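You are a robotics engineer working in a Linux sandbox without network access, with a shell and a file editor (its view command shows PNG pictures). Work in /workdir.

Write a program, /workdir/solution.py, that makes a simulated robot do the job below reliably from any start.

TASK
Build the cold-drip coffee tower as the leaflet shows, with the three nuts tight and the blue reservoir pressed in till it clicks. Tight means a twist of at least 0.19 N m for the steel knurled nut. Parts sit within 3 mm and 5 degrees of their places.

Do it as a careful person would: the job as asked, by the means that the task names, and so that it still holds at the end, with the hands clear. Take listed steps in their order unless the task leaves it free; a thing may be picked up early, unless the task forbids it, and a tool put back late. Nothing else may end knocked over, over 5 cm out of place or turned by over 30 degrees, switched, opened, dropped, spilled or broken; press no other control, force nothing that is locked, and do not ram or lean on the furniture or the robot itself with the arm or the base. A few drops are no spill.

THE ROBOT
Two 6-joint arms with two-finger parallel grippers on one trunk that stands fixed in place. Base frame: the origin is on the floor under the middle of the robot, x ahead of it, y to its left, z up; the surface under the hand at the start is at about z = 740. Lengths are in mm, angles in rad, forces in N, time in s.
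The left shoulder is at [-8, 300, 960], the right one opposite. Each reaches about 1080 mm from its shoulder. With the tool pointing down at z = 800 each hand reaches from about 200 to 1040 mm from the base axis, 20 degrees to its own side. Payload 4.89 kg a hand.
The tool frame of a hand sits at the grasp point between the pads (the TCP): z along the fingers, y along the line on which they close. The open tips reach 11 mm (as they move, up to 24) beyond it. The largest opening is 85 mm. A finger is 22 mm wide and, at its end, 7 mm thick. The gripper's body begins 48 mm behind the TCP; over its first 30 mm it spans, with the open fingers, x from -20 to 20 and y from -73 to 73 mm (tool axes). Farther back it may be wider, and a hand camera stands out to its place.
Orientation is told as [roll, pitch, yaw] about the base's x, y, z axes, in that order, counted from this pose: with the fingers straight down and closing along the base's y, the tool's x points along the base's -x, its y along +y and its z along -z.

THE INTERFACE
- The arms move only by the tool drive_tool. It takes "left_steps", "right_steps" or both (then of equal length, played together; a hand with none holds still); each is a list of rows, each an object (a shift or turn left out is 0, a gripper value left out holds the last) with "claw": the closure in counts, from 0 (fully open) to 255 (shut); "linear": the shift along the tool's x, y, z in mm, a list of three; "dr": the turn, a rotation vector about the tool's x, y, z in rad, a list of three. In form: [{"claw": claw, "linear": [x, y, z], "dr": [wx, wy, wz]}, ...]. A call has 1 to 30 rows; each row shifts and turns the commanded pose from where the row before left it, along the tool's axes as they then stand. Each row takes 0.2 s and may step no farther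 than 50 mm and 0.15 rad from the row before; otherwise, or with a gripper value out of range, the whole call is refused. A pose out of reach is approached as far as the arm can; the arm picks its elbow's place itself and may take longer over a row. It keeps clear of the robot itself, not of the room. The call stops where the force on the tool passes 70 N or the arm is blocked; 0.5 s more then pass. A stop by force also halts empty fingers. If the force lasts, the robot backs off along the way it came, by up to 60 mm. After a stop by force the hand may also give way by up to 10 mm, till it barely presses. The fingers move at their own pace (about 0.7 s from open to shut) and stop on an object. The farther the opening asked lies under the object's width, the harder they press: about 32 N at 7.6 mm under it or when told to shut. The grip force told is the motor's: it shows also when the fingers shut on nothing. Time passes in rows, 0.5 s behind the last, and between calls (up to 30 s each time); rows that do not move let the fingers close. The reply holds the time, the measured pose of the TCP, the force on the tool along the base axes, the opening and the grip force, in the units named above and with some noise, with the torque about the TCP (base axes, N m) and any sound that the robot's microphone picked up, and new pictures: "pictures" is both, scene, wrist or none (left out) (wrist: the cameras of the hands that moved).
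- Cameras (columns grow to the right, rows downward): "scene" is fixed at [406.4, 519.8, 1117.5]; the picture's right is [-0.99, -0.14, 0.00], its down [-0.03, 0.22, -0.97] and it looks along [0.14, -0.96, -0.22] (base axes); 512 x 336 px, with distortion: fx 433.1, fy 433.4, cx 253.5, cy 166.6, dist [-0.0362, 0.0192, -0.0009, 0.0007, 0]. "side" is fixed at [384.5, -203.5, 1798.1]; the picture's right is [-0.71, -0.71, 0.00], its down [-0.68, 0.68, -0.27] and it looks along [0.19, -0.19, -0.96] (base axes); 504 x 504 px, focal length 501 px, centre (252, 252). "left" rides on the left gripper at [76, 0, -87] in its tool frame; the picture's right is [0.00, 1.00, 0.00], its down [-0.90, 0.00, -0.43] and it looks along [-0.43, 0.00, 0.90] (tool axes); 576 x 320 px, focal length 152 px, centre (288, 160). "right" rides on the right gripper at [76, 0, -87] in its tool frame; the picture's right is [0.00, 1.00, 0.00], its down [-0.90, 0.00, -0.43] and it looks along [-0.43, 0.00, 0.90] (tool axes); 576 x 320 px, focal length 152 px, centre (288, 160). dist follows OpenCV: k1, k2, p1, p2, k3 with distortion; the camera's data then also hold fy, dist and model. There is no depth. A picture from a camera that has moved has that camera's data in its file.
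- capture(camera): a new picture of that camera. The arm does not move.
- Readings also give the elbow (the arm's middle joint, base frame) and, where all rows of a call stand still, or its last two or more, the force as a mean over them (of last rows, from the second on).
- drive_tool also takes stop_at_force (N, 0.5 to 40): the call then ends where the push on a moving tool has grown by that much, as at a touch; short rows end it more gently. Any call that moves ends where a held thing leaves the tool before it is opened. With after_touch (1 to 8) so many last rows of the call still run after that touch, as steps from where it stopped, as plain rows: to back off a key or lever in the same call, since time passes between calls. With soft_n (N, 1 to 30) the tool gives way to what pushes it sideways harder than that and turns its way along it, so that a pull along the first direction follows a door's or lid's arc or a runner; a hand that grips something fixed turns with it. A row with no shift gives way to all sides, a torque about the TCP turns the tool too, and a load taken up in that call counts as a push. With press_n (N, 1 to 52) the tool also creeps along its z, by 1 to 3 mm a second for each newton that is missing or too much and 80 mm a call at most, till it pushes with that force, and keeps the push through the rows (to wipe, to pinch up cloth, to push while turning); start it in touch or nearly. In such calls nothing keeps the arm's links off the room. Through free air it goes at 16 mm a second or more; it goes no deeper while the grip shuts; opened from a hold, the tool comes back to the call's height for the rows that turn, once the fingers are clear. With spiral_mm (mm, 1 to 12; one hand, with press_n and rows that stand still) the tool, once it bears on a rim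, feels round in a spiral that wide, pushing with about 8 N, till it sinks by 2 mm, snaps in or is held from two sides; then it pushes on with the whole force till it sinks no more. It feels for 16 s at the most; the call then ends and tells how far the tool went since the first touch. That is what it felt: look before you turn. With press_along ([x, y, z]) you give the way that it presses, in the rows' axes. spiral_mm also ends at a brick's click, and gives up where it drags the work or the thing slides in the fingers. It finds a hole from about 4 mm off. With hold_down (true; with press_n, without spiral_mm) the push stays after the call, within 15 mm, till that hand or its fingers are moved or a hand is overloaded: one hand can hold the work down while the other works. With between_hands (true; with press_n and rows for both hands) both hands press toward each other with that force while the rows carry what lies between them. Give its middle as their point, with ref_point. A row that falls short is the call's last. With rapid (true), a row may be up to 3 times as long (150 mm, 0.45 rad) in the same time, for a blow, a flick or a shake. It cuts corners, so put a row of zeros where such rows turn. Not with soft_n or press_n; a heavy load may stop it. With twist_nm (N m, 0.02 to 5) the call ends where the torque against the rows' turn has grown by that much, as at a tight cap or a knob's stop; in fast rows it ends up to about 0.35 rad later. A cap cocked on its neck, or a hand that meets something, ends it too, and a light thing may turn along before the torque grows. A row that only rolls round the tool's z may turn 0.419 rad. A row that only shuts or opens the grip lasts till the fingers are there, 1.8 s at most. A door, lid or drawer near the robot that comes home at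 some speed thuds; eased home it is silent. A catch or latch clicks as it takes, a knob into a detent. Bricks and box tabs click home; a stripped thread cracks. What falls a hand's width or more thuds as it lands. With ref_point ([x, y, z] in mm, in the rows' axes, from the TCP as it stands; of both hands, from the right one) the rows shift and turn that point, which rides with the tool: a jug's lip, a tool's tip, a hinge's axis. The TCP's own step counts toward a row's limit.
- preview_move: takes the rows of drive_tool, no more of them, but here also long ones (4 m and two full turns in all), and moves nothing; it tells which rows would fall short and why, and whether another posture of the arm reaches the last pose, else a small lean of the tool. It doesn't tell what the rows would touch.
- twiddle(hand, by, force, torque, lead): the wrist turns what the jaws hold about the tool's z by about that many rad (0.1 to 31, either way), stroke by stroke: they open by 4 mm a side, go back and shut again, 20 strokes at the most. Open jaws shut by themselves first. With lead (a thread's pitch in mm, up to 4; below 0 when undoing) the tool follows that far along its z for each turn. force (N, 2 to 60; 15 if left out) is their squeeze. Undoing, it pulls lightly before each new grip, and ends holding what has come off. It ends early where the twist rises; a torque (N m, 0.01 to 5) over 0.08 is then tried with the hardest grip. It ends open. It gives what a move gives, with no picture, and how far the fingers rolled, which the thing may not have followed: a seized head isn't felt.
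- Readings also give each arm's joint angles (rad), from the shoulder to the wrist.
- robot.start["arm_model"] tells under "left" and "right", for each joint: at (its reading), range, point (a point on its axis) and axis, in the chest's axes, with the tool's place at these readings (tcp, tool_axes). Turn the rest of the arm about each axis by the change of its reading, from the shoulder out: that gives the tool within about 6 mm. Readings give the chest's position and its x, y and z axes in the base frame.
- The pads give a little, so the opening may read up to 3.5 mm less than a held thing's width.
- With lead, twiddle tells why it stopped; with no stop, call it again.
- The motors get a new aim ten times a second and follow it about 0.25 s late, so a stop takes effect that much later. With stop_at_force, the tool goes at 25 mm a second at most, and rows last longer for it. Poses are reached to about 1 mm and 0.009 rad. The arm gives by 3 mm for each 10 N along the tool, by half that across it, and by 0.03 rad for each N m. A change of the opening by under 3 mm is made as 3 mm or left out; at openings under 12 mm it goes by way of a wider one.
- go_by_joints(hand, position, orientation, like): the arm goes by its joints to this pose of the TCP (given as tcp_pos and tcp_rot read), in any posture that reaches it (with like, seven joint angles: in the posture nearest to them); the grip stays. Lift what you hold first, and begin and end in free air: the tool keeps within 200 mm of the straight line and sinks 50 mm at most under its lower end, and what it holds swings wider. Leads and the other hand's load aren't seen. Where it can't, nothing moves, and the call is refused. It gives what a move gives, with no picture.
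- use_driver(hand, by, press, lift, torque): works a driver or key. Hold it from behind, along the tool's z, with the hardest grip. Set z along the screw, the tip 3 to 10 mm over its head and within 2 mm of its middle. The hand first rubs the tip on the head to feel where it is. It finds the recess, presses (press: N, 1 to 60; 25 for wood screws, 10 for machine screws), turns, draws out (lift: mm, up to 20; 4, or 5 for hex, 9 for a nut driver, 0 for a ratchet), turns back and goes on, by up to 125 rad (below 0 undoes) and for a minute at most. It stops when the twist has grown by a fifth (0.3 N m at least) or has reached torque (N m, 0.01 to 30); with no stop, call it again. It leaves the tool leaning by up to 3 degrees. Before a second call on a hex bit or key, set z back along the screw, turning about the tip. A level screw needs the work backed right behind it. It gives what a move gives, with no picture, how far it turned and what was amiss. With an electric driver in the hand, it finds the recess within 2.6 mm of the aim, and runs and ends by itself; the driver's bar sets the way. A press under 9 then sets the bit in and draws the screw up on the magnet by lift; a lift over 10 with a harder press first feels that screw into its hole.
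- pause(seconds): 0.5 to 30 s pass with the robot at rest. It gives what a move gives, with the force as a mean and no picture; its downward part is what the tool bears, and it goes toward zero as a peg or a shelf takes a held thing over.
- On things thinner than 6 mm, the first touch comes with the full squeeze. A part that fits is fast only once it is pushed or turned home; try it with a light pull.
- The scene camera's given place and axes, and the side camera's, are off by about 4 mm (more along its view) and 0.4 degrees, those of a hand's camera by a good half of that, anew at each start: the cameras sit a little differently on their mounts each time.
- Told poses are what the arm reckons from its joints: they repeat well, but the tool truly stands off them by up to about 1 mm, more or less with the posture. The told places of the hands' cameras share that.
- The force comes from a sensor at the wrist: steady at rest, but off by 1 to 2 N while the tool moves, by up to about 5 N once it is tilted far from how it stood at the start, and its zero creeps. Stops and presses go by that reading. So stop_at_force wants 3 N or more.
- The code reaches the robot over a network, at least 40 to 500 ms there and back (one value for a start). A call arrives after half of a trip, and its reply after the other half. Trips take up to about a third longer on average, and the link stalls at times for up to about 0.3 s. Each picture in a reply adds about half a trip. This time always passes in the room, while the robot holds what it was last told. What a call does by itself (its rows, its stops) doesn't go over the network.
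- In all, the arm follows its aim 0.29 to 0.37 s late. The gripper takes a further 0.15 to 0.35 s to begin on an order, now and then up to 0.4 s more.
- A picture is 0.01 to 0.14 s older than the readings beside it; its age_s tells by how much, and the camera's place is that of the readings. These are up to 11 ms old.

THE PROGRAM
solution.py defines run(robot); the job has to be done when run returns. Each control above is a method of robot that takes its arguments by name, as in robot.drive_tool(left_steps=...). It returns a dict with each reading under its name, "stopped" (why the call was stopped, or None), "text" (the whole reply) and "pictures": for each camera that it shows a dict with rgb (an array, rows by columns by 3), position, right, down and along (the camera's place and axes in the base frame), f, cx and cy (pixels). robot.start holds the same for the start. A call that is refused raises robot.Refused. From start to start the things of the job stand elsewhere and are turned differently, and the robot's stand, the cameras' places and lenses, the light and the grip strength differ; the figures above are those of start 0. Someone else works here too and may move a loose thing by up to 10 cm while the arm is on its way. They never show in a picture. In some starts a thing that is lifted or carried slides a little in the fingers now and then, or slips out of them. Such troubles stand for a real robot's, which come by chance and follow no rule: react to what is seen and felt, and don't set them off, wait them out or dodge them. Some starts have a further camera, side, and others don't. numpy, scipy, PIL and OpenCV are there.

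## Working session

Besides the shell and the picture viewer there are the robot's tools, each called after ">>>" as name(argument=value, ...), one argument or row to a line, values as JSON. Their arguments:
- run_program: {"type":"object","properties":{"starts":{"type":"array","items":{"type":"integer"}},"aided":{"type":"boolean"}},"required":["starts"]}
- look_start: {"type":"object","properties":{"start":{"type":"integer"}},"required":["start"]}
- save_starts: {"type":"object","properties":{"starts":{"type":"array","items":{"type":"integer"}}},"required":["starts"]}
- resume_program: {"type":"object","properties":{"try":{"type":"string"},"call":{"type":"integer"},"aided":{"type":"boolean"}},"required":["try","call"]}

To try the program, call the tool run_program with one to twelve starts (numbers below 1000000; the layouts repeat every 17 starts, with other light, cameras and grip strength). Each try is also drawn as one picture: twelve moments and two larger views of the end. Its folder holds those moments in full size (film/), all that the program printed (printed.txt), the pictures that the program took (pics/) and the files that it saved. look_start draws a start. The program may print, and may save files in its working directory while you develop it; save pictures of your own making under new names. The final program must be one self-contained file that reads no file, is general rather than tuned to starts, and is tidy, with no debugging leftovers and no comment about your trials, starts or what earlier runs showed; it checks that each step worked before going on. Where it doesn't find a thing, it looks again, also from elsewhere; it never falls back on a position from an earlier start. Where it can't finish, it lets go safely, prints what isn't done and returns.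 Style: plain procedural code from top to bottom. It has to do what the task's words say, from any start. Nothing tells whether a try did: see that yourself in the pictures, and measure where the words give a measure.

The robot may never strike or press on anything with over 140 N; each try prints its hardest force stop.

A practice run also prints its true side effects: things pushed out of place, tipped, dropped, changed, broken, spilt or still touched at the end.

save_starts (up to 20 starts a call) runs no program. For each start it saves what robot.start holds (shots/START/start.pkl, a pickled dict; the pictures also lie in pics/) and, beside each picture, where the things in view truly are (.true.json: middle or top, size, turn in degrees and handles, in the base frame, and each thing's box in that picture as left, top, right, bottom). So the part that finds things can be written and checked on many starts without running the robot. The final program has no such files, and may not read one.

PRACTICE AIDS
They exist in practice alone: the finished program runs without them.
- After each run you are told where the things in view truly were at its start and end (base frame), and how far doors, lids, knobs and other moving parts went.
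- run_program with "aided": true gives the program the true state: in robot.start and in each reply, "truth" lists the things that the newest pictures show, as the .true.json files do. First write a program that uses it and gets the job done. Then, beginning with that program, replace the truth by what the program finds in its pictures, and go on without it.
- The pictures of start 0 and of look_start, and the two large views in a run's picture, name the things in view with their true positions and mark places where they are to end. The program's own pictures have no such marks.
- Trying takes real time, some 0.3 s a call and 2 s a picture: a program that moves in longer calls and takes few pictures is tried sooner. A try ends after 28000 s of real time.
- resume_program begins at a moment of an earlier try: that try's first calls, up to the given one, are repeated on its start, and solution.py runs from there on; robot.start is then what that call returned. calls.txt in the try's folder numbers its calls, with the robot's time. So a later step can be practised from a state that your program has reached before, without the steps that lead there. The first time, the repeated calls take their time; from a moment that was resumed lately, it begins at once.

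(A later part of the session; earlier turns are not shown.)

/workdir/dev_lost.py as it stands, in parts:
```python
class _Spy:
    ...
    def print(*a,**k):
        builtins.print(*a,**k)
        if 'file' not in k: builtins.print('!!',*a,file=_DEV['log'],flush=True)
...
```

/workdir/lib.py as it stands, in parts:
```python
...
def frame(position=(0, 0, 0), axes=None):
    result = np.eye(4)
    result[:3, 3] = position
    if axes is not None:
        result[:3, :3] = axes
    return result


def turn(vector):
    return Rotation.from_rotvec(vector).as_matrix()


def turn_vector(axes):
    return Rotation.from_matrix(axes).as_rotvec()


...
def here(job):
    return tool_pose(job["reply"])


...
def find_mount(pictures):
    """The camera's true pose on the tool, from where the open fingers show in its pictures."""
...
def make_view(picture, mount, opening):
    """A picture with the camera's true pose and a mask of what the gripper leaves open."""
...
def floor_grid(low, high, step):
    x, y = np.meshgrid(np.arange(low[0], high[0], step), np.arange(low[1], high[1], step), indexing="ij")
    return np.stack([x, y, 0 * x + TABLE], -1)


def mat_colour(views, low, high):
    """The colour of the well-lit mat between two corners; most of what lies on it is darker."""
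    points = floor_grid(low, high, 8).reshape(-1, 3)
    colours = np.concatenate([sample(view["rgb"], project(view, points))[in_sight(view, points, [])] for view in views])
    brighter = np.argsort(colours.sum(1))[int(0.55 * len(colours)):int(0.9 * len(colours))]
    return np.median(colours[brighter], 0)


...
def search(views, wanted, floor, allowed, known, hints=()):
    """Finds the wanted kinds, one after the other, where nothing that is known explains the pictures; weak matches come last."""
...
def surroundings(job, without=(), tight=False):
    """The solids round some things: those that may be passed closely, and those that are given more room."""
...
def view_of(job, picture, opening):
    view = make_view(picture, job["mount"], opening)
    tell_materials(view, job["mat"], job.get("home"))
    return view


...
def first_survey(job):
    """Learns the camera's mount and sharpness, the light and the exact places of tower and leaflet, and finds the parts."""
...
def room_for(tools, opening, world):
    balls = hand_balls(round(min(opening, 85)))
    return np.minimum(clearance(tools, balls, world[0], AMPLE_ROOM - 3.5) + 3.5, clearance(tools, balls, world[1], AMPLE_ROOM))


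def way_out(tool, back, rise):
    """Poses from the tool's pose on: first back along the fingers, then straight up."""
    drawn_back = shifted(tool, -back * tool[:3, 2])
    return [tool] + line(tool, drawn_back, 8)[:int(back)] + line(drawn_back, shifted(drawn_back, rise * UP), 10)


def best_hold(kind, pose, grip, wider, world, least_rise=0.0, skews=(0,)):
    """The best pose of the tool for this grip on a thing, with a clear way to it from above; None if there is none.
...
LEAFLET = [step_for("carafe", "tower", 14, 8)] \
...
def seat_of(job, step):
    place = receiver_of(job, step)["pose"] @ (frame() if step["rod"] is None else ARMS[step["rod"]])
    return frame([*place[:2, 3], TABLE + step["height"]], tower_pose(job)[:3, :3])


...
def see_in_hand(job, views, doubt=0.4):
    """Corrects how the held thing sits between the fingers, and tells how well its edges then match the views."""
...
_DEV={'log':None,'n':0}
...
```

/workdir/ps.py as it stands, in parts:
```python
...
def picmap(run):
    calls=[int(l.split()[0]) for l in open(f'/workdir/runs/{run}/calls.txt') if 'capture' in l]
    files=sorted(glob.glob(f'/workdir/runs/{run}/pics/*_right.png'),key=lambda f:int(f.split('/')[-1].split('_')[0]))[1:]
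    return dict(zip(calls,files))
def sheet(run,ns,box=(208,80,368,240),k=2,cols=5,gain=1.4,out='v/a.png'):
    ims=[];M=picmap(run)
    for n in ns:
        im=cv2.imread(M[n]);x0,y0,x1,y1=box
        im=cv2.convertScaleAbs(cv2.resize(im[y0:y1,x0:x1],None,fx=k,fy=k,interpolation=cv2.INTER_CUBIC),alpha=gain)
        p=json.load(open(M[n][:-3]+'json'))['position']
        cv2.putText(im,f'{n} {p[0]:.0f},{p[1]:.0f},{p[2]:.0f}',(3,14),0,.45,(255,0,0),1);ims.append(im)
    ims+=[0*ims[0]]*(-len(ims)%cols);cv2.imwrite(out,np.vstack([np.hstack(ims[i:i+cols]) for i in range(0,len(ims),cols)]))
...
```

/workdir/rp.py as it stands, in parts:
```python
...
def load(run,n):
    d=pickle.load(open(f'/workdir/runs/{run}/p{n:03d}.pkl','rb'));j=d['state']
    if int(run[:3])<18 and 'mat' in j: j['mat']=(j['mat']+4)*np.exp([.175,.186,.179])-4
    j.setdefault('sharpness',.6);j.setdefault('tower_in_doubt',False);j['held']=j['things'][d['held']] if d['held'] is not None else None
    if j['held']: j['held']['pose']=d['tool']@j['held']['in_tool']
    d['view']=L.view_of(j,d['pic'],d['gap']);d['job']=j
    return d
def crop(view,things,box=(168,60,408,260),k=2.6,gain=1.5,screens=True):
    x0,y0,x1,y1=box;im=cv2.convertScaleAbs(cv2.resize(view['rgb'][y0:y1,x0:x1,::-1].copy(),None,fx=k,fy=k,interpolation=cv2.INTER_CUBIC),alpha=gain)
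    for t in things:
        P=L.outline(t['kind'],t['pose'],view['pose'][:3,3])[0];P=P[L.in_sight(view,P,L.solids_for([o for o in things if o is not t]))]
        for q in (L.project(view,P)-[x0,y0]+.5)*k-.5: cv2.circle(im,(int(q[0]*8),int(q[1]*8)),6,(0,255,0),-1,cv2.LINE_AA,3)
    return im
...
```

View /workdir/v/a.png

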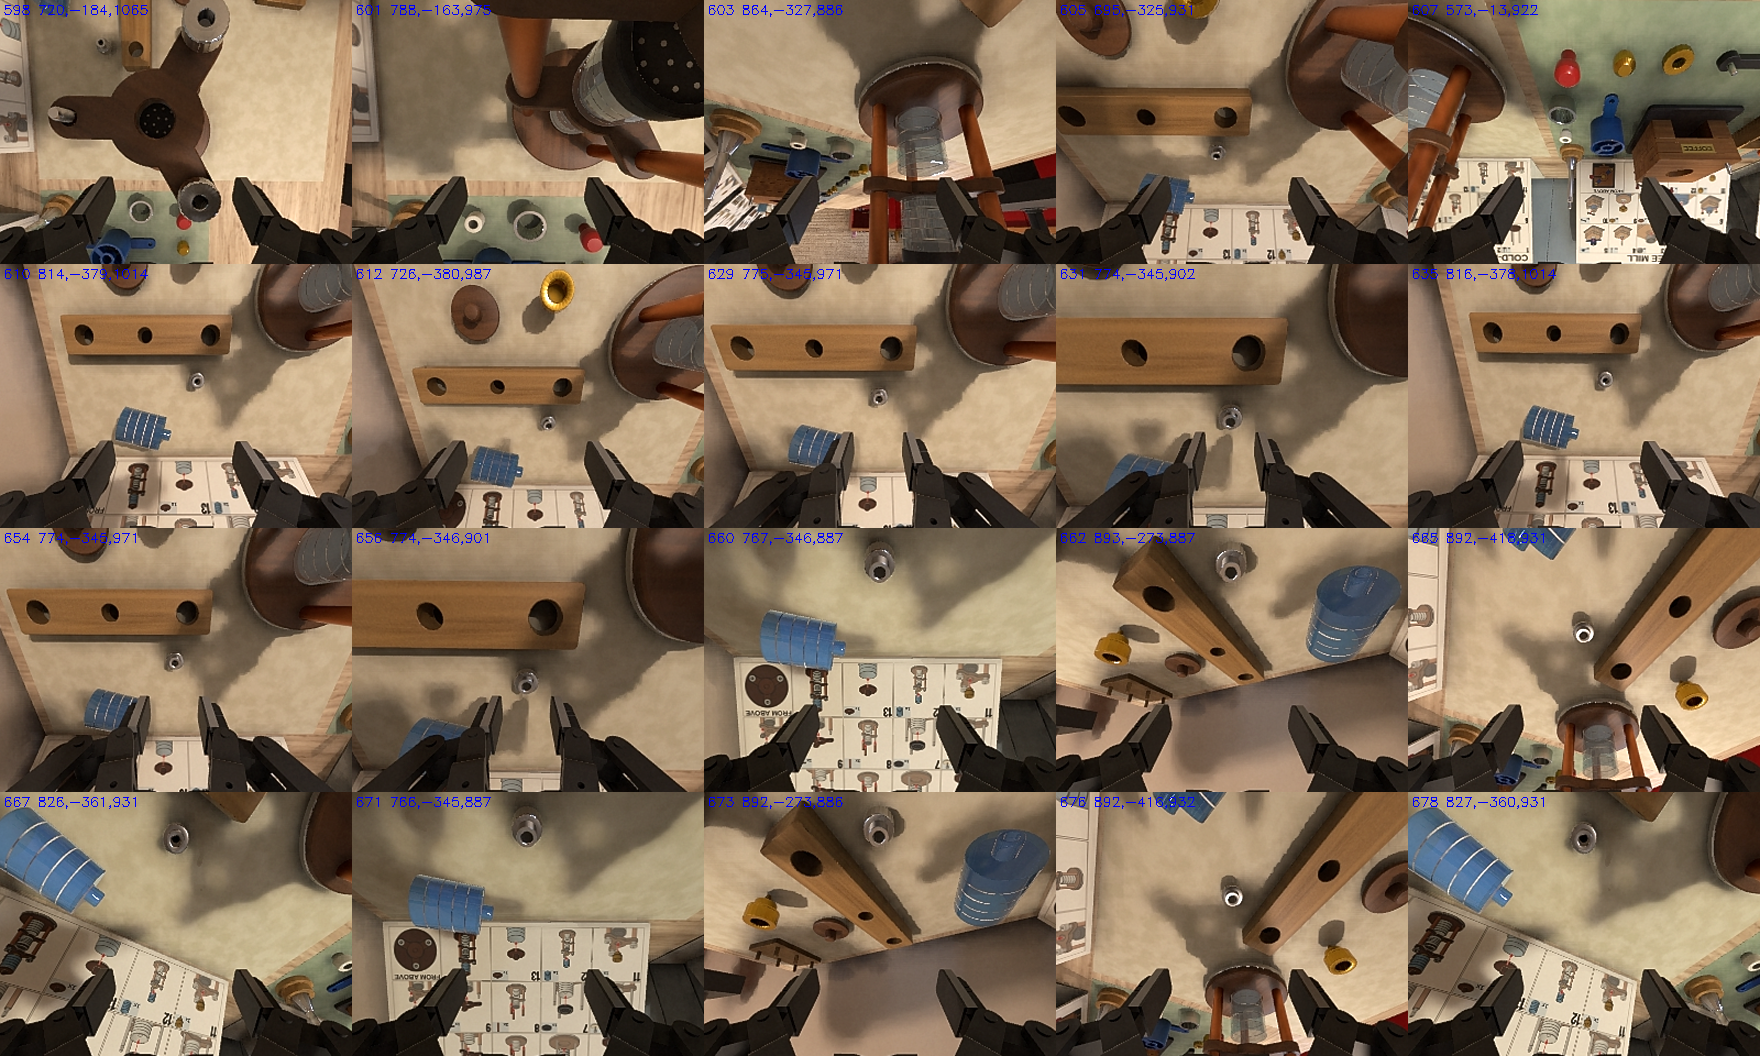

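```bash
cd /workdir && (cat dev_main.py; echo "LEAFLET[:]=LEAFLET[:1];_DEV['most']=3") > dev_short.py && ./mk dev_short.py; grep -h "grip gap" runs/0{18,19,20,21,22}*/log.txt | awk '{printf "%s %.1f\n", $5, $3-$5}' | sort | uniq -c | awk '{a[$2]=a[$2]" "$3"x"$1} END{for(k in a) print k, a[k]}'
```

```text
24.6  -0.1x7 -0.2x12 -0.3x9 -0.6x3 -0.7x2 -1.3x5 -1.4x62 -1.5x20 -1.6x11 -1.7x2 -1.8x2 -1.9x1 -24.6x1 0.1x10 0.2x57 0.3x4 0.4x4
17.6  -0.1x2 0.0x12 0.1x9 0.2x1 0.3x6 0.4x12 0.5x3
56  -0.1x15 -0.2x6 -0.3x14 -0.4x23 -0.5x3 -0.6x2 -0.8x15 -0.9x10 -1.0x1 -1.1x1 -1.2x9 -1.3x9 0.0x17 0.1x7 0.2x2
28.0  -0.1x12 -0.3x2 -0.5x1 -28.0x7 0.0x37 0.1x47 0.2x4
50  -0.1x11 -0.2x1 -0.3x6 -0.4x11 -0.5x1 -0.7x5 -0.8x7 -0.9x5 -1.0x1 0.0x8 0.1x1 0.2x1
11.6  -0.1x11 -11.6x1 0.0x3 0.1x1 0.2x2 0.3x9 0.4x28 0.5x4 0.6x3
52  -0.2x2 -0.3x8 -0.4x6 -0.5x12 -0.6x2 -0.7x5 -0.8x4 -0.9x7 -1.1x1 -1.2x4 -1.3x1 0.0x19 0.1x6 0.2x1
34  -0.1x4 -0.3x2 -0.4x6 -0.5x8 -0.6x1 -0.7x3 -0.8x2 -0.9x4 -1.1x4 -1.2x4 0.0x7 0.1x3
16  -0.1x13 -0.2x13 -0.3x24 -0.4x33 -0.5x15 -0.6x2 -0.7x5 -0.8x26 -0.9x19 -1.0x3 -1.1x9 -1.2x54 -1.3x15 0.0x50 0.1x22
```

>>> run_program(
  starts=[110],
  aided=true,
)

```text
start 110: the program ran to its end; ended at 124 s after 55 calls; force stops 0; side effects: none; picture: runs/024_start110/film.png
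truly, at the start (base frame, mm): coffee carafe middle [553.0, -471.0, 776.0], turned 6.0 degrees; copper sleeve middle [408.0, -513.0, 794.0], turned -90.0 degrees; copper sleeve middle [408.0, -560.0, 794.0], turned -90.0 degrees; copper sleeve middle [408.0, -607.0, 794.0], turned -90.0 degrees; three-armed plate middle [796.0, -288.0, 746.0], turned -103.0 degrees; copper sleeve middle [463.0, -513.0, 794.0], turned -90.0 degrees; copper sleeve middle [463.0, -560.0, 794.0], turned -90.0 degrees; copper sleeve middle [463.0, -607.0, 794.0], turned -90.0 degrees; three-armed plate middle [796.0, -491.0, 746.0], turned -77.0 degrees; grounds cylinder middle [815.0, -374.0, 771.0], turned 37.0 degrees; white stone filter middle [483.0, -308.0, 757.0], turned 128.0 degrees; black drip spreader middle [445.0, -442.0, 749.0], turned 43.0 degrees; brass dripper middle [803.0, -630.0, 761.0], turned -116.0 degrees; walnut reservoir cover middle [540.0, -601.0, 754.0], turned -124.0 degrees; steel knurled nut middle [399.0, -359.0, 749.0], turned -80.0 degrees; steel knurled nut middle [337.0, -636.0, 749.0], turned 169.0 degrees
truly, at the end (base frame, mm): coffee carafe middle [632.0, -294.0, 790.0], turned 20.0 degrees; copper sleeve middle [408.0, -513.0, 794.0], turned -90.0 degrees; copper sleeve middle [408.0, -560.0, 794.0], turned -90.0 degrees; copper sleeve middle [408.0, -607.0, 794.0], turned -90.0 degrees; three-armed plate middle [796.0, -288.0, 746.0], turned -103.0 degrees; copper sleeve middle [463.0, -513.0, 794.0], turned -90.0 degrees; copper sleeve middle [463.0, -560.0, 794.0], turned -90.0 degrees; copper sleeve middle [463.0, -607.0, 794.0], turned -90.0 degrees; three-armed plate middle [796.0, -491.0, 746.0], turned -77.0 degrees; grounds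 cylinder middle [815.0, -374.0, 771.0], turned 37.0 degrees; white stone filter middle [483.0, -308.0, 757.0], turned 128.0 degrees; black drip spreader middle [445.0, -442.0, 749.0], turned 43.0 degrees; brass dripper middle [803.0, -630.0, 761.0], turned -116.0 degrees; walnut reservoir cover middle [540.0, -601.0, 754.0], turned -124.0 degrees; steel knurled nut middle [399.0, -359.0, 749.0], turned -80.0 degrees; steel knurled nut middle [337.0, -636.0, 749.0], turned 169.0 degrees
The tower is built.
```

```bash
cd /workdir && cat runs/024_start110/log.txt | cut -c1-150; awk '$1>=27 && $1<=130' runs/023_start110/calls.txt | awk '{printf "%s:%s%s ", $1, int($2), substr($4,1,1)}'
```

```text
sharpness 0.51 261.0
search bar1.12 rac0.85 res1.11t90 spr0.90 dri1.08 sle1.03 sle1.01 sle0.98 sle0.93 sle0.88 sle0.87 pla1.12 pla1.08 cov1.13 car0.82 cyl0.85 fil0.89 nut0
== step 0 call 27
carafe final 0 10/7 [ 553. -472.  740.] tilt 0 t=34
  pic 12
  confirm 0.47 0.46 0.78 [ 0.2 -0.  -0. ]
  pic 13
  confirm 0.42 0.43 0.79 [ 0.5 -0.1  0. ]
  grip gap 56.0 of 56 [-0.53 -0.14  0.46]
  pic 14
  in hand 0.42 [ 0.5 -0.2 -0.2]
  sag 25 30 0
  pic 15
  in hand 0.38 [ 0.   0.  -0.1]
  tower 0.60 [-0.1  0.6  0.6] [-0.     0.002  0.004]
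  sag 25 0 0
  pic 16
  in hand 0.45 [-0.  -0.  -0.1]
  tower 0.58 [ 0.  -0.5  0.9] [-0.001  0.001 -0.001]
  poke [ 0.2  0.3 -5.8]
  feel [0.1 0.1 5.1] [-0.6  0.3  0.9] stopped in row
  down -0.8T
  seat [ 0.3  0.2 -0.8]
  opened 62.0 [-0.68 -0.02  0.46]
  pic 17
  tower 0.56 [-0.5 -0.2 -0. ] [ 0.     0.001 -0.006]
  tower 0.51 [-0.4 -0.2  0. ] [ 0.     0.001 -0.006]
  seen 0.88 rest 0.89 [0.5 0.9 0.4] 1.2 tilt 0.8
  seated TRUE [-0.9  0.8  0. ] t0
!! The tower is built.
27:34c 28:66d 29:68d 30:69c 31:72d 32:73c 33:76d 34:78d 35:80d 36:83d 37:83c 38:88d 39:88c 40:89d 41:96d 42:100d 43:100c 44:107d 45:108d 46:113d 47:113c 48:119d 49:121d 50:123d 51:124d 52:126d 53:128d 54:130d 55:130c 56:135d 57:135c 58:139d 59:139c 60:140d 61:145d 62:145c 63:151d 64:151c 65:157d 66:157c 67:161d 68:162c 69:164d 70:170d 71:170c 72:174d 73:174c 74:177d 75:180d 76:181d 77:184d 78:184c 79:186d 80:188d 81:188c 82:194d 83:196d 84:197d 85:199d 86:201d 87:203d 88:205d 89:205c 90:210d 91:210c 92:214d 93:214c 94:215d 95:220d 96:220c 97:226d 98:226c 99:231d 100:232c 101:236d 102:236c 103:239d 104:244d 105:244c 106:248d 107:248c 108:252d 109:254d 110:256d 111:258d 112:259c 113:260d 114:262d 115:263c 116:268d 117:270d 118:271d 119:273d 120:275d 121:276d 122:279d 123:279c 124:281d 125:281c 126:283d 127:283c 128:285d 129:285c 130:287d 
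```

```bash
cd /workdir && cat > clean.py <<'E'
from rp import *
import json,ps
def pic(run,call,M={}):
    if run not in M: M[run]=ps.picmap(run)
    f=M[run][call];p=json.load(open(f[:-3]+'json'));p['rgb']=cv2.imread(f)[...,::-1].copy();return p
def setreply(j,T,gap):
    j['reply']={'right_tcp_pos':T[:3,3],'right_tcp_rot':L.Rotation.from_matrix(T[:3,:3]@L.POINTING_DOWN).as_euler('xyz'),'right_finger_gap':gap,'time':0};j['aim']=T
def cview(j,run,call,gap):
    v=L.view_of(j,pic(run,call),gap);T=v['pose']@np.linalg.inv(j['mount']);setreply(j,T,gap);return v
E
cat > q.py <<'E'
from clean import *
L._DEV['log']=sys.stdout
d=load('024_start110',14);j=d['job'];h=j['held'];ims=[];R='023_start110'
for seq in ((37,39,43),(81,84)):
    h['in_tool']=h['gripped'];vs=[]
    for i,c in enumerate(seq):
        v=cview(j,R,c,56);vs=[v] if i<2 else vs+[v];T=L.here(j);g=T@h['in_tool'];L.see_in_hand(j,vs,1 if i==0 else .4)
        ims.append(crop(v,[dict(kind='carafe',pose=T@h['in_tool'])],box=(208,90,368,250),k=3.2,gain=1.1))
sheet(ims,3)
E
python3 q.py
```

```text
  in hand 0.40 [ 0.3 -0.1 -0.1]
  in hand 0.38 [ 0. -0. -0.]
  in hand 0.44 [-0.1  0.  -0.2]
  in hand 0.45 [ 0.5 -0.1 -0. ]Traceback (most recent call last):
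  File "/workdir/q.py", line 7, in <module>
    v=cview(j,R,c,56);vs=[v] if i<2 else vs+[v];T=L.here(j);g=T@h['in_tool'];L.see_in_hand(j,vs,1 if i==0 else .4)
  File "/workdir/clean.py", line 9, in cview
    v=L.view_of(j,pic(run,call),gap);T=v['pose']@np.linalg.inv(j['mount']);setreply(j,T,gap);return v
                  ~~~^^^^^^^^^^
  File "/workdir/clean.py", line 5, in pic
    f=M[run][call];p=json.load(open(f[:-3]+'json'));p['rgb']=cv2.imread(f)[...,::-1].copy();return p
      ~~~~~~^^^^^^
KeyError: 84
```

View /workdir/v/a.png

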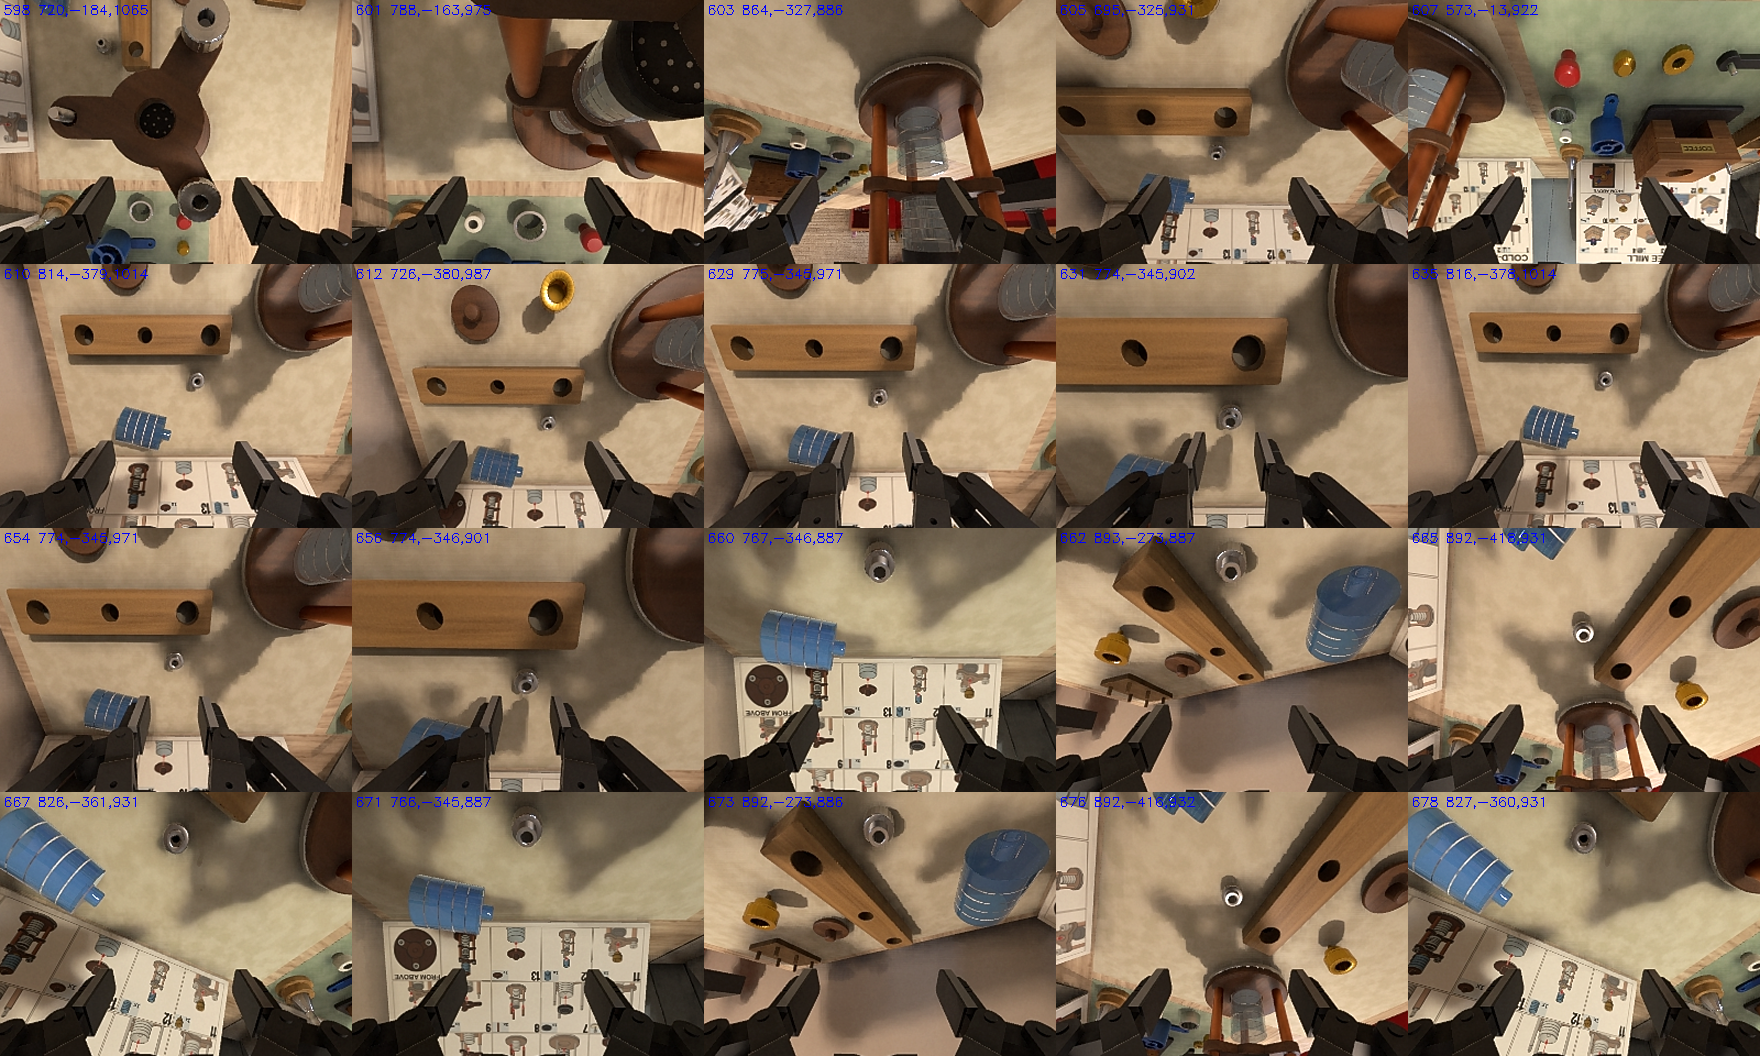

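```bash
cd /workdir && cat > q.py <<'E'
from clean import *
L._DEV['log']=None
for run in ('024_start110','022_start86'):
  d=load(run,14);j=d['job'];h=j['held'];st=L.LEAFLET[0];setreply(j,d['tool'],56)
  print(np.round(h['grip']['tool'],2),h['grip']['lean']);print(np.round(np.linalg.inv(h['in_tool']),2))
  W=L.surroundings(j,[h],True)
  hold=L.best_hold('carafe',L.seat_of(j,st),h['grip'],6,L.surroundings(j,[h]),230);print(hold['room'],np.degrees(L.turn_vector(hold['turned'][:3,:3])))
  for dx,dz,a in [(0,0,0),(1,0,0),(-1,0,0),(2,0,0),(-2,0,0),(0,1,0),(0,-1,0),(0,2,0),(0,-2,0),(0,-4,0),(0,0,.01),(0,0,-.01),(0,0,.03),(0,0,-.03)]:
    it=L.frame([dx,0,dz],L.turn([0,a,0]))@np.linalg.inv(h['grip']['tool'])
    tool=L.seat_of(j,st)@hold['turned']@np.linalg.inv(it)
    r=L.room_for(L.way_out(tool,0,60),62,W);print((dx,dz,a),np.round(r,1),end=' | ')
  print()
E
python3 q.py
```

```text
[[-1.    0.    0.   -6.  ]
 [ 0.    1.    0.    0.  ]
 [ 0.    0.   -1.   47.73]
 [ 0.    0.    0.    1.  ]] 0
[[-1.   -0.    0.   -6.45]
 [ 0.    1.    0.    0.  ]
 [-0.   -0.   -1.   47.94]
 [ 0.    0.    0.    1.  ]]
6.504438968219258 [0. 0. 0.]
(0, 0, 0) [6.5 6.5 6.5 6.5 6.5 6.5 6.5] | (1, 0, 0) [6. 6. 6. 6. 6. 6. 6.] | (-1, 0, 0) [5.5 5.5 5.5 5.5 5.5 5.5 5.5] | (2, 0, 0) [5. 5. 5. 5. 5. 5. 5.] | (-2, 0, 0) [4.5 4.5 4.5 4.5 4.5 4.5 4.5] | (0, 1, 0) [6.5 6.5 6.5 6.5 6.5 6.5 6.5] | (0, -1, 0) [6.5 6.5 6.5 6.5 6.5 6.5 6.5] | (0, 2, 0) [6.5 6.5 6.5 6.5 6.5 6.5 6.5] | (0, -2, 0) [6.5 6.5 6.5 6.5 6.5 6.5 6.5] | (0, -4, 0) [6.5 6.5 6.5 6.5 6.5 6.5 6.5] | (0, 0, 0.01) [6.2 6.2 6.2 6.2 6.2 6.2 6.2] | (0, 0, -0.01) [5.8 5.8 5.8 5.8 5.8 5.9 6. ] | (0, 0, 0.03) [5.6 5.6 5.6 5.6 5.6 5.6 5.6] | (0, 0, -0.03) [3.5 3.5 3.5 3.5 3.5 3.7 4.1] | 
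[[-1.    0.    0.   -6.  ]
 [ 0.    1.    0.    0.  ]
 [ 0.    0.   -1.   47.73]
 [ 0.    0.    0.    1.  ]] 0
[[-1.   -0.    0.   -6.03]
 [ 0.    1.    0.    0.  ]
 [-0.   -0.   -1.   47.95]
 [ 0.    0.    0.    1.  ]]
6.504438968219228 [0. 0. 0.]
(0, 0, 0) [6.5 6.5 6.5 6.5 6.5 6.5 6.5] | (1, 0, 0) [6. 6. 6. 6. 6. 6. 6.] | (-1, 0, 0) [5.5 5.5 5.5 5.5 5.5 5.5 5.5] | (2, 0, 0) [5. 5. 5. 5. 5. 5. 5.] | (-2, 0, 0) [4.5 4.5 4.5 4.5 4.5 4.5 4.5] | (0, 1, 0) [6.5 6.5 6.5 6.5 6.5 6.5 6.5] | (0, -1, 0) [6.5 6.5 6.5 6.5 6.5 6.5 6.5] | (0, 2, 0) [6.5 6.5 6.5 6.5 6.5 6.5 6.5] | (0, -2, 0) [6.5 6.5 6.5 6.5 6.5 6.5 6.5] | (0, -4, 0) [6.5 6.5 6.5 6.5 6.5 6.5 6.5] | (0, 0, 0.01) [6.2 6.2 6.2 6.2 6.2 6.2 6.2] | (0, 0, -0.01) [5.8 5.8 5.8 5.8 5.8 5.9 6. ] | (0, 0, 0.03) [5.6 5.6 5.6 5.6 5.6 5.6 5.6] | (0, 0, -0.03) [3.5 3.5 3.5 3.5 3.5 3.7 4.1] | 
```

```bash
cd /workdir && cat >> clean.py <<'E'
def cjob(run):
    import os
    f=f'/workdir/runs/{run}/job.pkl'
    if os.path.exists(f): return pickle.load(open(f,'rb'))
    calls=[c for c in ps.picmap(run) if c<=27];P=[pic(run,c) for c in calls];n=len(P)-9
    j=dict(things=[],held=None,heard='',tower_in_doubt=False,failed=[],robot=None)
    j['mount']=L.find_mount(P[:n]);j['mat']=L.mat_colour([L.make_view(p,j['mount'],85) for p in P[:n]],(450,-560),(780,-250))
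    floor=L.floor_grid((380,-480),(920,0),L.CELL);found=L.search([L.view_of(j,p,85) for p in P[:n]],['tower'],floor,np.ones(floor.shape[:2]),[])
    j.update(things=[dict(found[0],placed=True)],home=found[0]['pose'][:3,3])
    a,b=L.find_tower,L.survey_pictures;L.find_tower=lambda job:P[:n];L.survey_pictures=lambda job:P[n:]
    L.first_survey(j);L.find_tower,L.survey_pictures=a,b
    for t in j['things']: t.pop('all',None)
    pickle.dump(j,open(f,'wb'));return j
E
cat > q.py <<'E'
from clean import *
R='023_start110';j0=cjob(R);L._DEV['log']=sys.stdout
d=load('024_start110',14);j=d['job'];h=j['held'];ims=[];print(np.round(j['mount']-j0['mount'],3));j['mount']=j0['mount'];j['mat']=j0['mat']
C=[l.split() for l in open(f'runs/{R}/calls.txt')];print(''.join(c[3][0] for c in C[27:420]))
for seq in ((37,39),(81,)):
    h['in_tool']=h['gripped'];vs=[]
    for i,c in enumerate(seq):
        v=cview(j,R,c,56);vs=[v] if i<2 else vs+[v];T=L.here(j);g=T@h['in_tool'];L.see_in_hand(j,vs,1 if i==0 else .4);print(np.round(h['in_tool'][:3,2:].T,3))
        ims.append(crop(v,[dict(kind='carafe',pose=T@h['in_tool'])],box=(208,90,368,250),k=3.2,gain=1.1))
sheet(ims,3)
E
python3 q.py
```

```text
[[ 0.     0.    -0.     0.003]
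 [ 0.     0.    -0.    -0.007]
 [ 0.    -0.    -0.     0.008]
 [ 0.     0.     0.     0.   ]]
ddcdcddddcdcdddcdddcdddddddcdcdcddcdcdcdcddcdcddddcddcdddddddcdcdcddcdcdcdcddcdcddddcddcdddddddcdcdcdcdcdcdcdcdcddcdcdcddcdcdcdcddcdcddddcddcdddddddcdcdcddcdcdcdcddcdcddddcddcdddddddcdcdcddcdcdcdcddcdcddddcddcdddddddcdcdcdcdcdcdcdcdcddcdcdcddcdcdcdcddcdcddddcddcdddddddcdcdcddcdcdcdcddcdcddddcddcdddddddcdcdcddcdcdcdcddcdcddddcdcdddcdddddddddcddcdcddddcdcddcdddddddddddddddddddddddcddcdcddddcd
  in hand 0.41 [ 0.2 -0.1 -0.2]
[[-0.001 -0.    -1.   ]
 [-6.578 -0.037 48.126]]
  in hand 0.37 [ 0.1 -0.   0. ]
[[-0.001  0.    -1.   ]
 [-6.644 -0.065 48.118]]
  in hand 0.44 [ 0.5 -0.1 -0. ]
[[-0.003 -0.    -1.   ]
 [-6.813 -0.012 47.959]]
```

```bash
cd /workdir && cat > q.py <<'E'
from clean import *
R='023_start110';j0=cjob(R);L._DEV['log']=sys.stdout
d=load('024_start110',14);j=d['job'];h=j['held'];ims=[];j['mount']=j0['mount'];j['mat']=j0['mat']
s=''.join(l.split()[3][0] for l in open(f'runs/{R}/calls.txt'))
import re
lifts=[m.end() for m in re.finditer('cdcddddc',s[:400])];print(lifts)
for seq in [(37,39,43)]+[(n,) for n in lifts[1:9]]:
    h['in_tool']=h['gripped'];vs=[]
    for i,c in enumerate(seq):
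        v=cview(j,R,c,56);vs=[v] if i<2 else vs+[v];T=L.here(j);g=T@h['in_tool'];L.see_in_hand(j,vs,1 if i==0 else .4);print(c,np.round(h['in_tool'][:3,2:].T.ravel(),3),np.round(T[:3,3]),np.round(T[:3,0],2),np.round(T[:3,2],2))
        ims.append(crop(v,[dict(kind='carafe',pose=T@h['in_tool'])],box=(208,90,368,250),k=2.6,gain=1.1))
sheet(ims[:8],4)
E
python3 q.py
```

```text
[37, 78, 112, 165, 199, 233, 286, 320, 354, 380]
  in hand 0.41 [ 0.2 -0.1 -0.2]
37 [-0.001 -0.    -1.    -6.578 -0.037 48.126] [ 548. -469.  902.] [-0.97  0.26  0.  ] [-0. -0. -1.]
  in hand 0.37 [ 0.1 -0.   0. ]
39 [-0.001  0.    -1.    -6.644 -0.065 48.118] [ 658. -243. 1032.] [-1.  0.  0.] [-0.  0. -1.]
  in hand 0.45 [-0.1  0.  -0.2]
43 [-0.     0.    -1.    -6.58  -0.052 48.268] [ 626. -295.  822.] [-1.  0.  0.] [-0.  0. -1.]
  in hand 0.37 [ 0.4 -0.1 -0.1]
78 [-0.001 -0.    -1.    -6.78  -0.021 48.022] [ 555. -454.  901.] [-0.97  0.26  0.  ] [-0. -0. -1.]
  in hand 0.40 [ 0.3 -0.1 -0.2]
112 [-0.001 -0.    -1.    -6.593 -0.036 48.141] [ 556. -454.  901.] [-0.96  0.26  0.  ] [ 0.  0. -1.]
  in hand 0.38 [ 0.5 -0.2 -0.2]
165 [ 0.     0.    -1.    -6.829 -0.052 48.118] [ 556. -454.  902.] [-0.96  0.26  0.  ] [-0.  0. -1.]
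  in hand 0.40 [ 0.8 -0.2  0.3] -> #27 +0.00 [ 1.9 -0.5  0.7] a0.10
199 [ 0.1    0.    -0.995 -9.125 -0.037 46.975] [ 555. -452.  901.] [-0.97  0.26  0.  ] [-0.  0. -1.]
  in hand 0.40 [ 0.5 -0.2 -0.2]
233 [ 0.    -0.    -1.    -6.822 -0.033 48.127] [ 555. -453.  902.] [-0.97  0.26 -0.  ] [-0. -0. -1.]
  in hand 0.41 [ 0.1 -0.1 -0.1]
286 [-0.002  0.    -1.    -6.404 -0.036 48.068] [ 555. -454.  902.] [-0.97  0.26 -0.  ] [ 0.  0. -1.]
  in hand 0.39 [ 0.6 -0.2 -0.1]
320 [ 0.001  0.    -1.    -6.91  -0.034 48.097] [ 555. -453.  902.] [-0.97  0.26  0.  ] [-0. -0. -1.]
  in hand 0.38 [ 0.8 -0.2  0. ] -> #27 +0.01 [ 1.9 -0.5  0.6] a0.10
354 [ 0.101  0.    -0.995 -9.104 -0.037 47.347] [ 556. -452.  901.] [-0.97  0.26  0.  ] [-0.  0. -1.]
```

View /workdir/v/a.png

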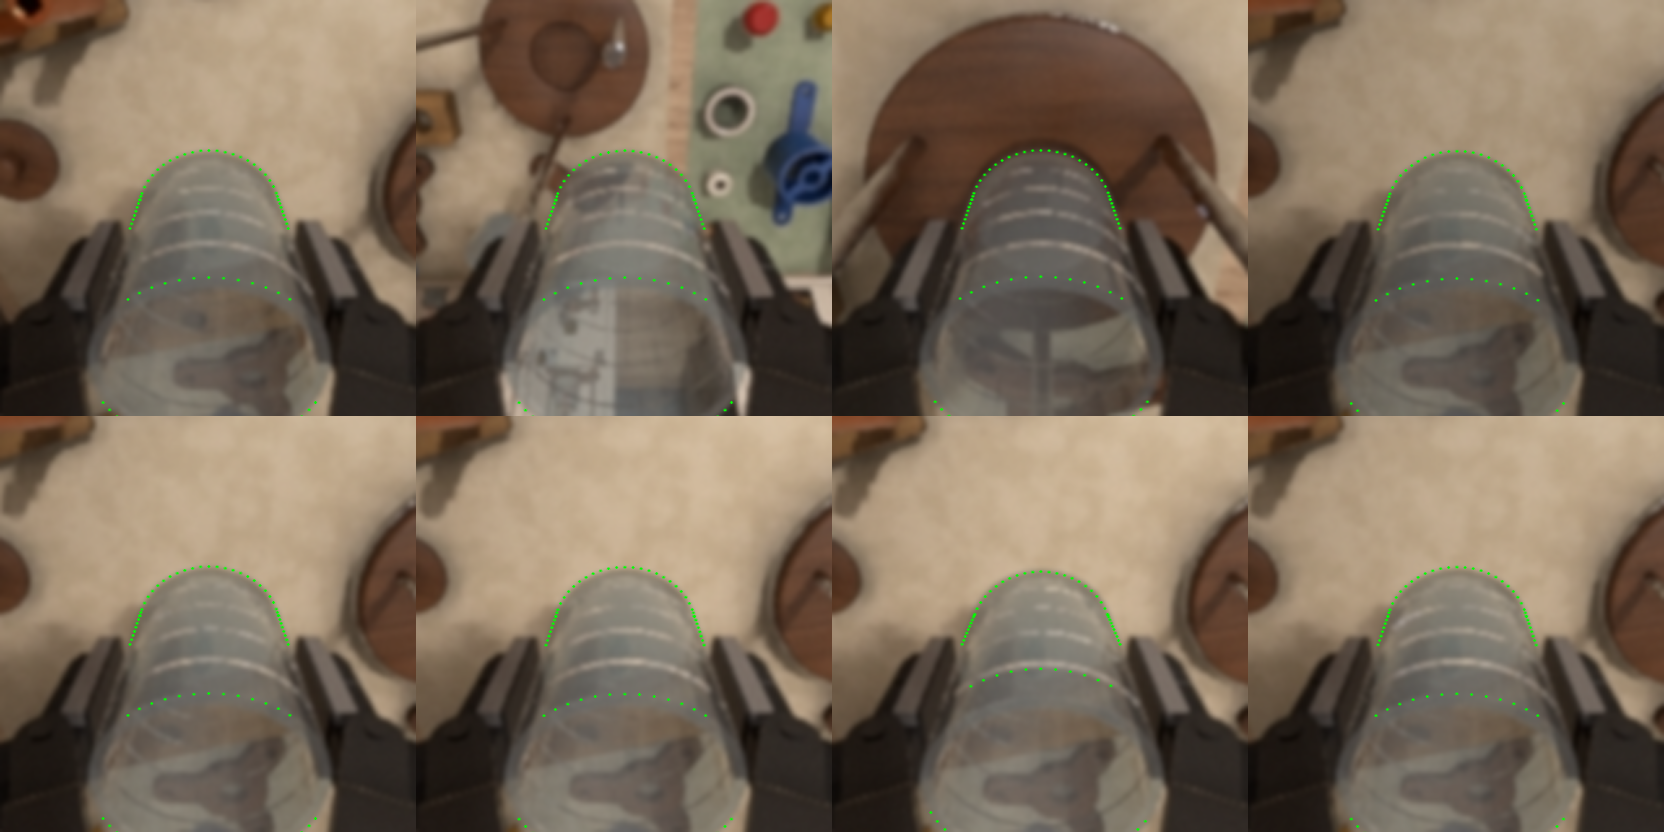

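```bash
cd /workdir && ls && wc -l src/*.py && md5sum final_023.py solution.py && diff -r src src_023 && echo same
```

```text
__pycache__
ba.pkl
ba.py
base.py
cal.py
clean.py
col.py
cols.pkl
data
data_old
dev_geo.py
dev_hooks.py
dev_lost.py
dev_main.py
dev_peek.py
dev_prev.py
dev_short.py
dev_track.py
dims.py
dims2.py
e1.py
e2.py
e3.py
e4.py
e5.py
e6.py
e7.py
e8.py
ed.py
fake.py
final_023.py
fing.pkl
fing.py
fitcol.py
geo.py
handcases.pkl
kin.py
label.py
labels.pkl
lg
lib.py
mk
mkhand.py
par.sh
pics
plotc.py
ps.py
q.py
rp.py
runs
sc.py
shots
showf.py
solution.py
src
src_016
src_017
src_018
src_019
src_020
src_021
src_022
src_023
start0
summ.py
t1.py
t2.py
t3.py
t4.py
t5.py
tedge.py
tedge2.py
tedge3.py
tfake.py
tfind.py
tflip.py
tflip2.py
tflip3.py
th3.py
th4.py
th5.py
thand.py
thand0.pkl
thand1.pkl
thand2.py
tih3.py
tih4.py
tih5.py
tinh.py
tinh2.py
tmap.py
tmat.py
tmc.py
tmc2.py
tmc3.py
tmem.py
tmount.py
tnb.py
towers.pkl
towers.py
tplan.py
tr.py
tseat.py
tseat2.py
tseat3.py
tsim.py
tslide.py
tsmoke.py
tst.py
ttow.py
tup.py
v
viz.py
    84 src/00_head.py
   133 src/05_parts.py
   135 src/10_arm.py
    84 src/20_move.py
    68 src/25_route.py
   178 src/30_see.py
   334 src/35_find.py
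   109 src/40_world.py
   211 src/45_look.py
   133 src/50_plan.py
   183 src/55_choose.py
   365 src/60_act.py
   205 src/70_run.py
  2222 total
3e2f0f502c4b1d23228dd0c481a31275  final_023.py
4601435ef81af60177dcec58ec9e866c  solution.py
same
```

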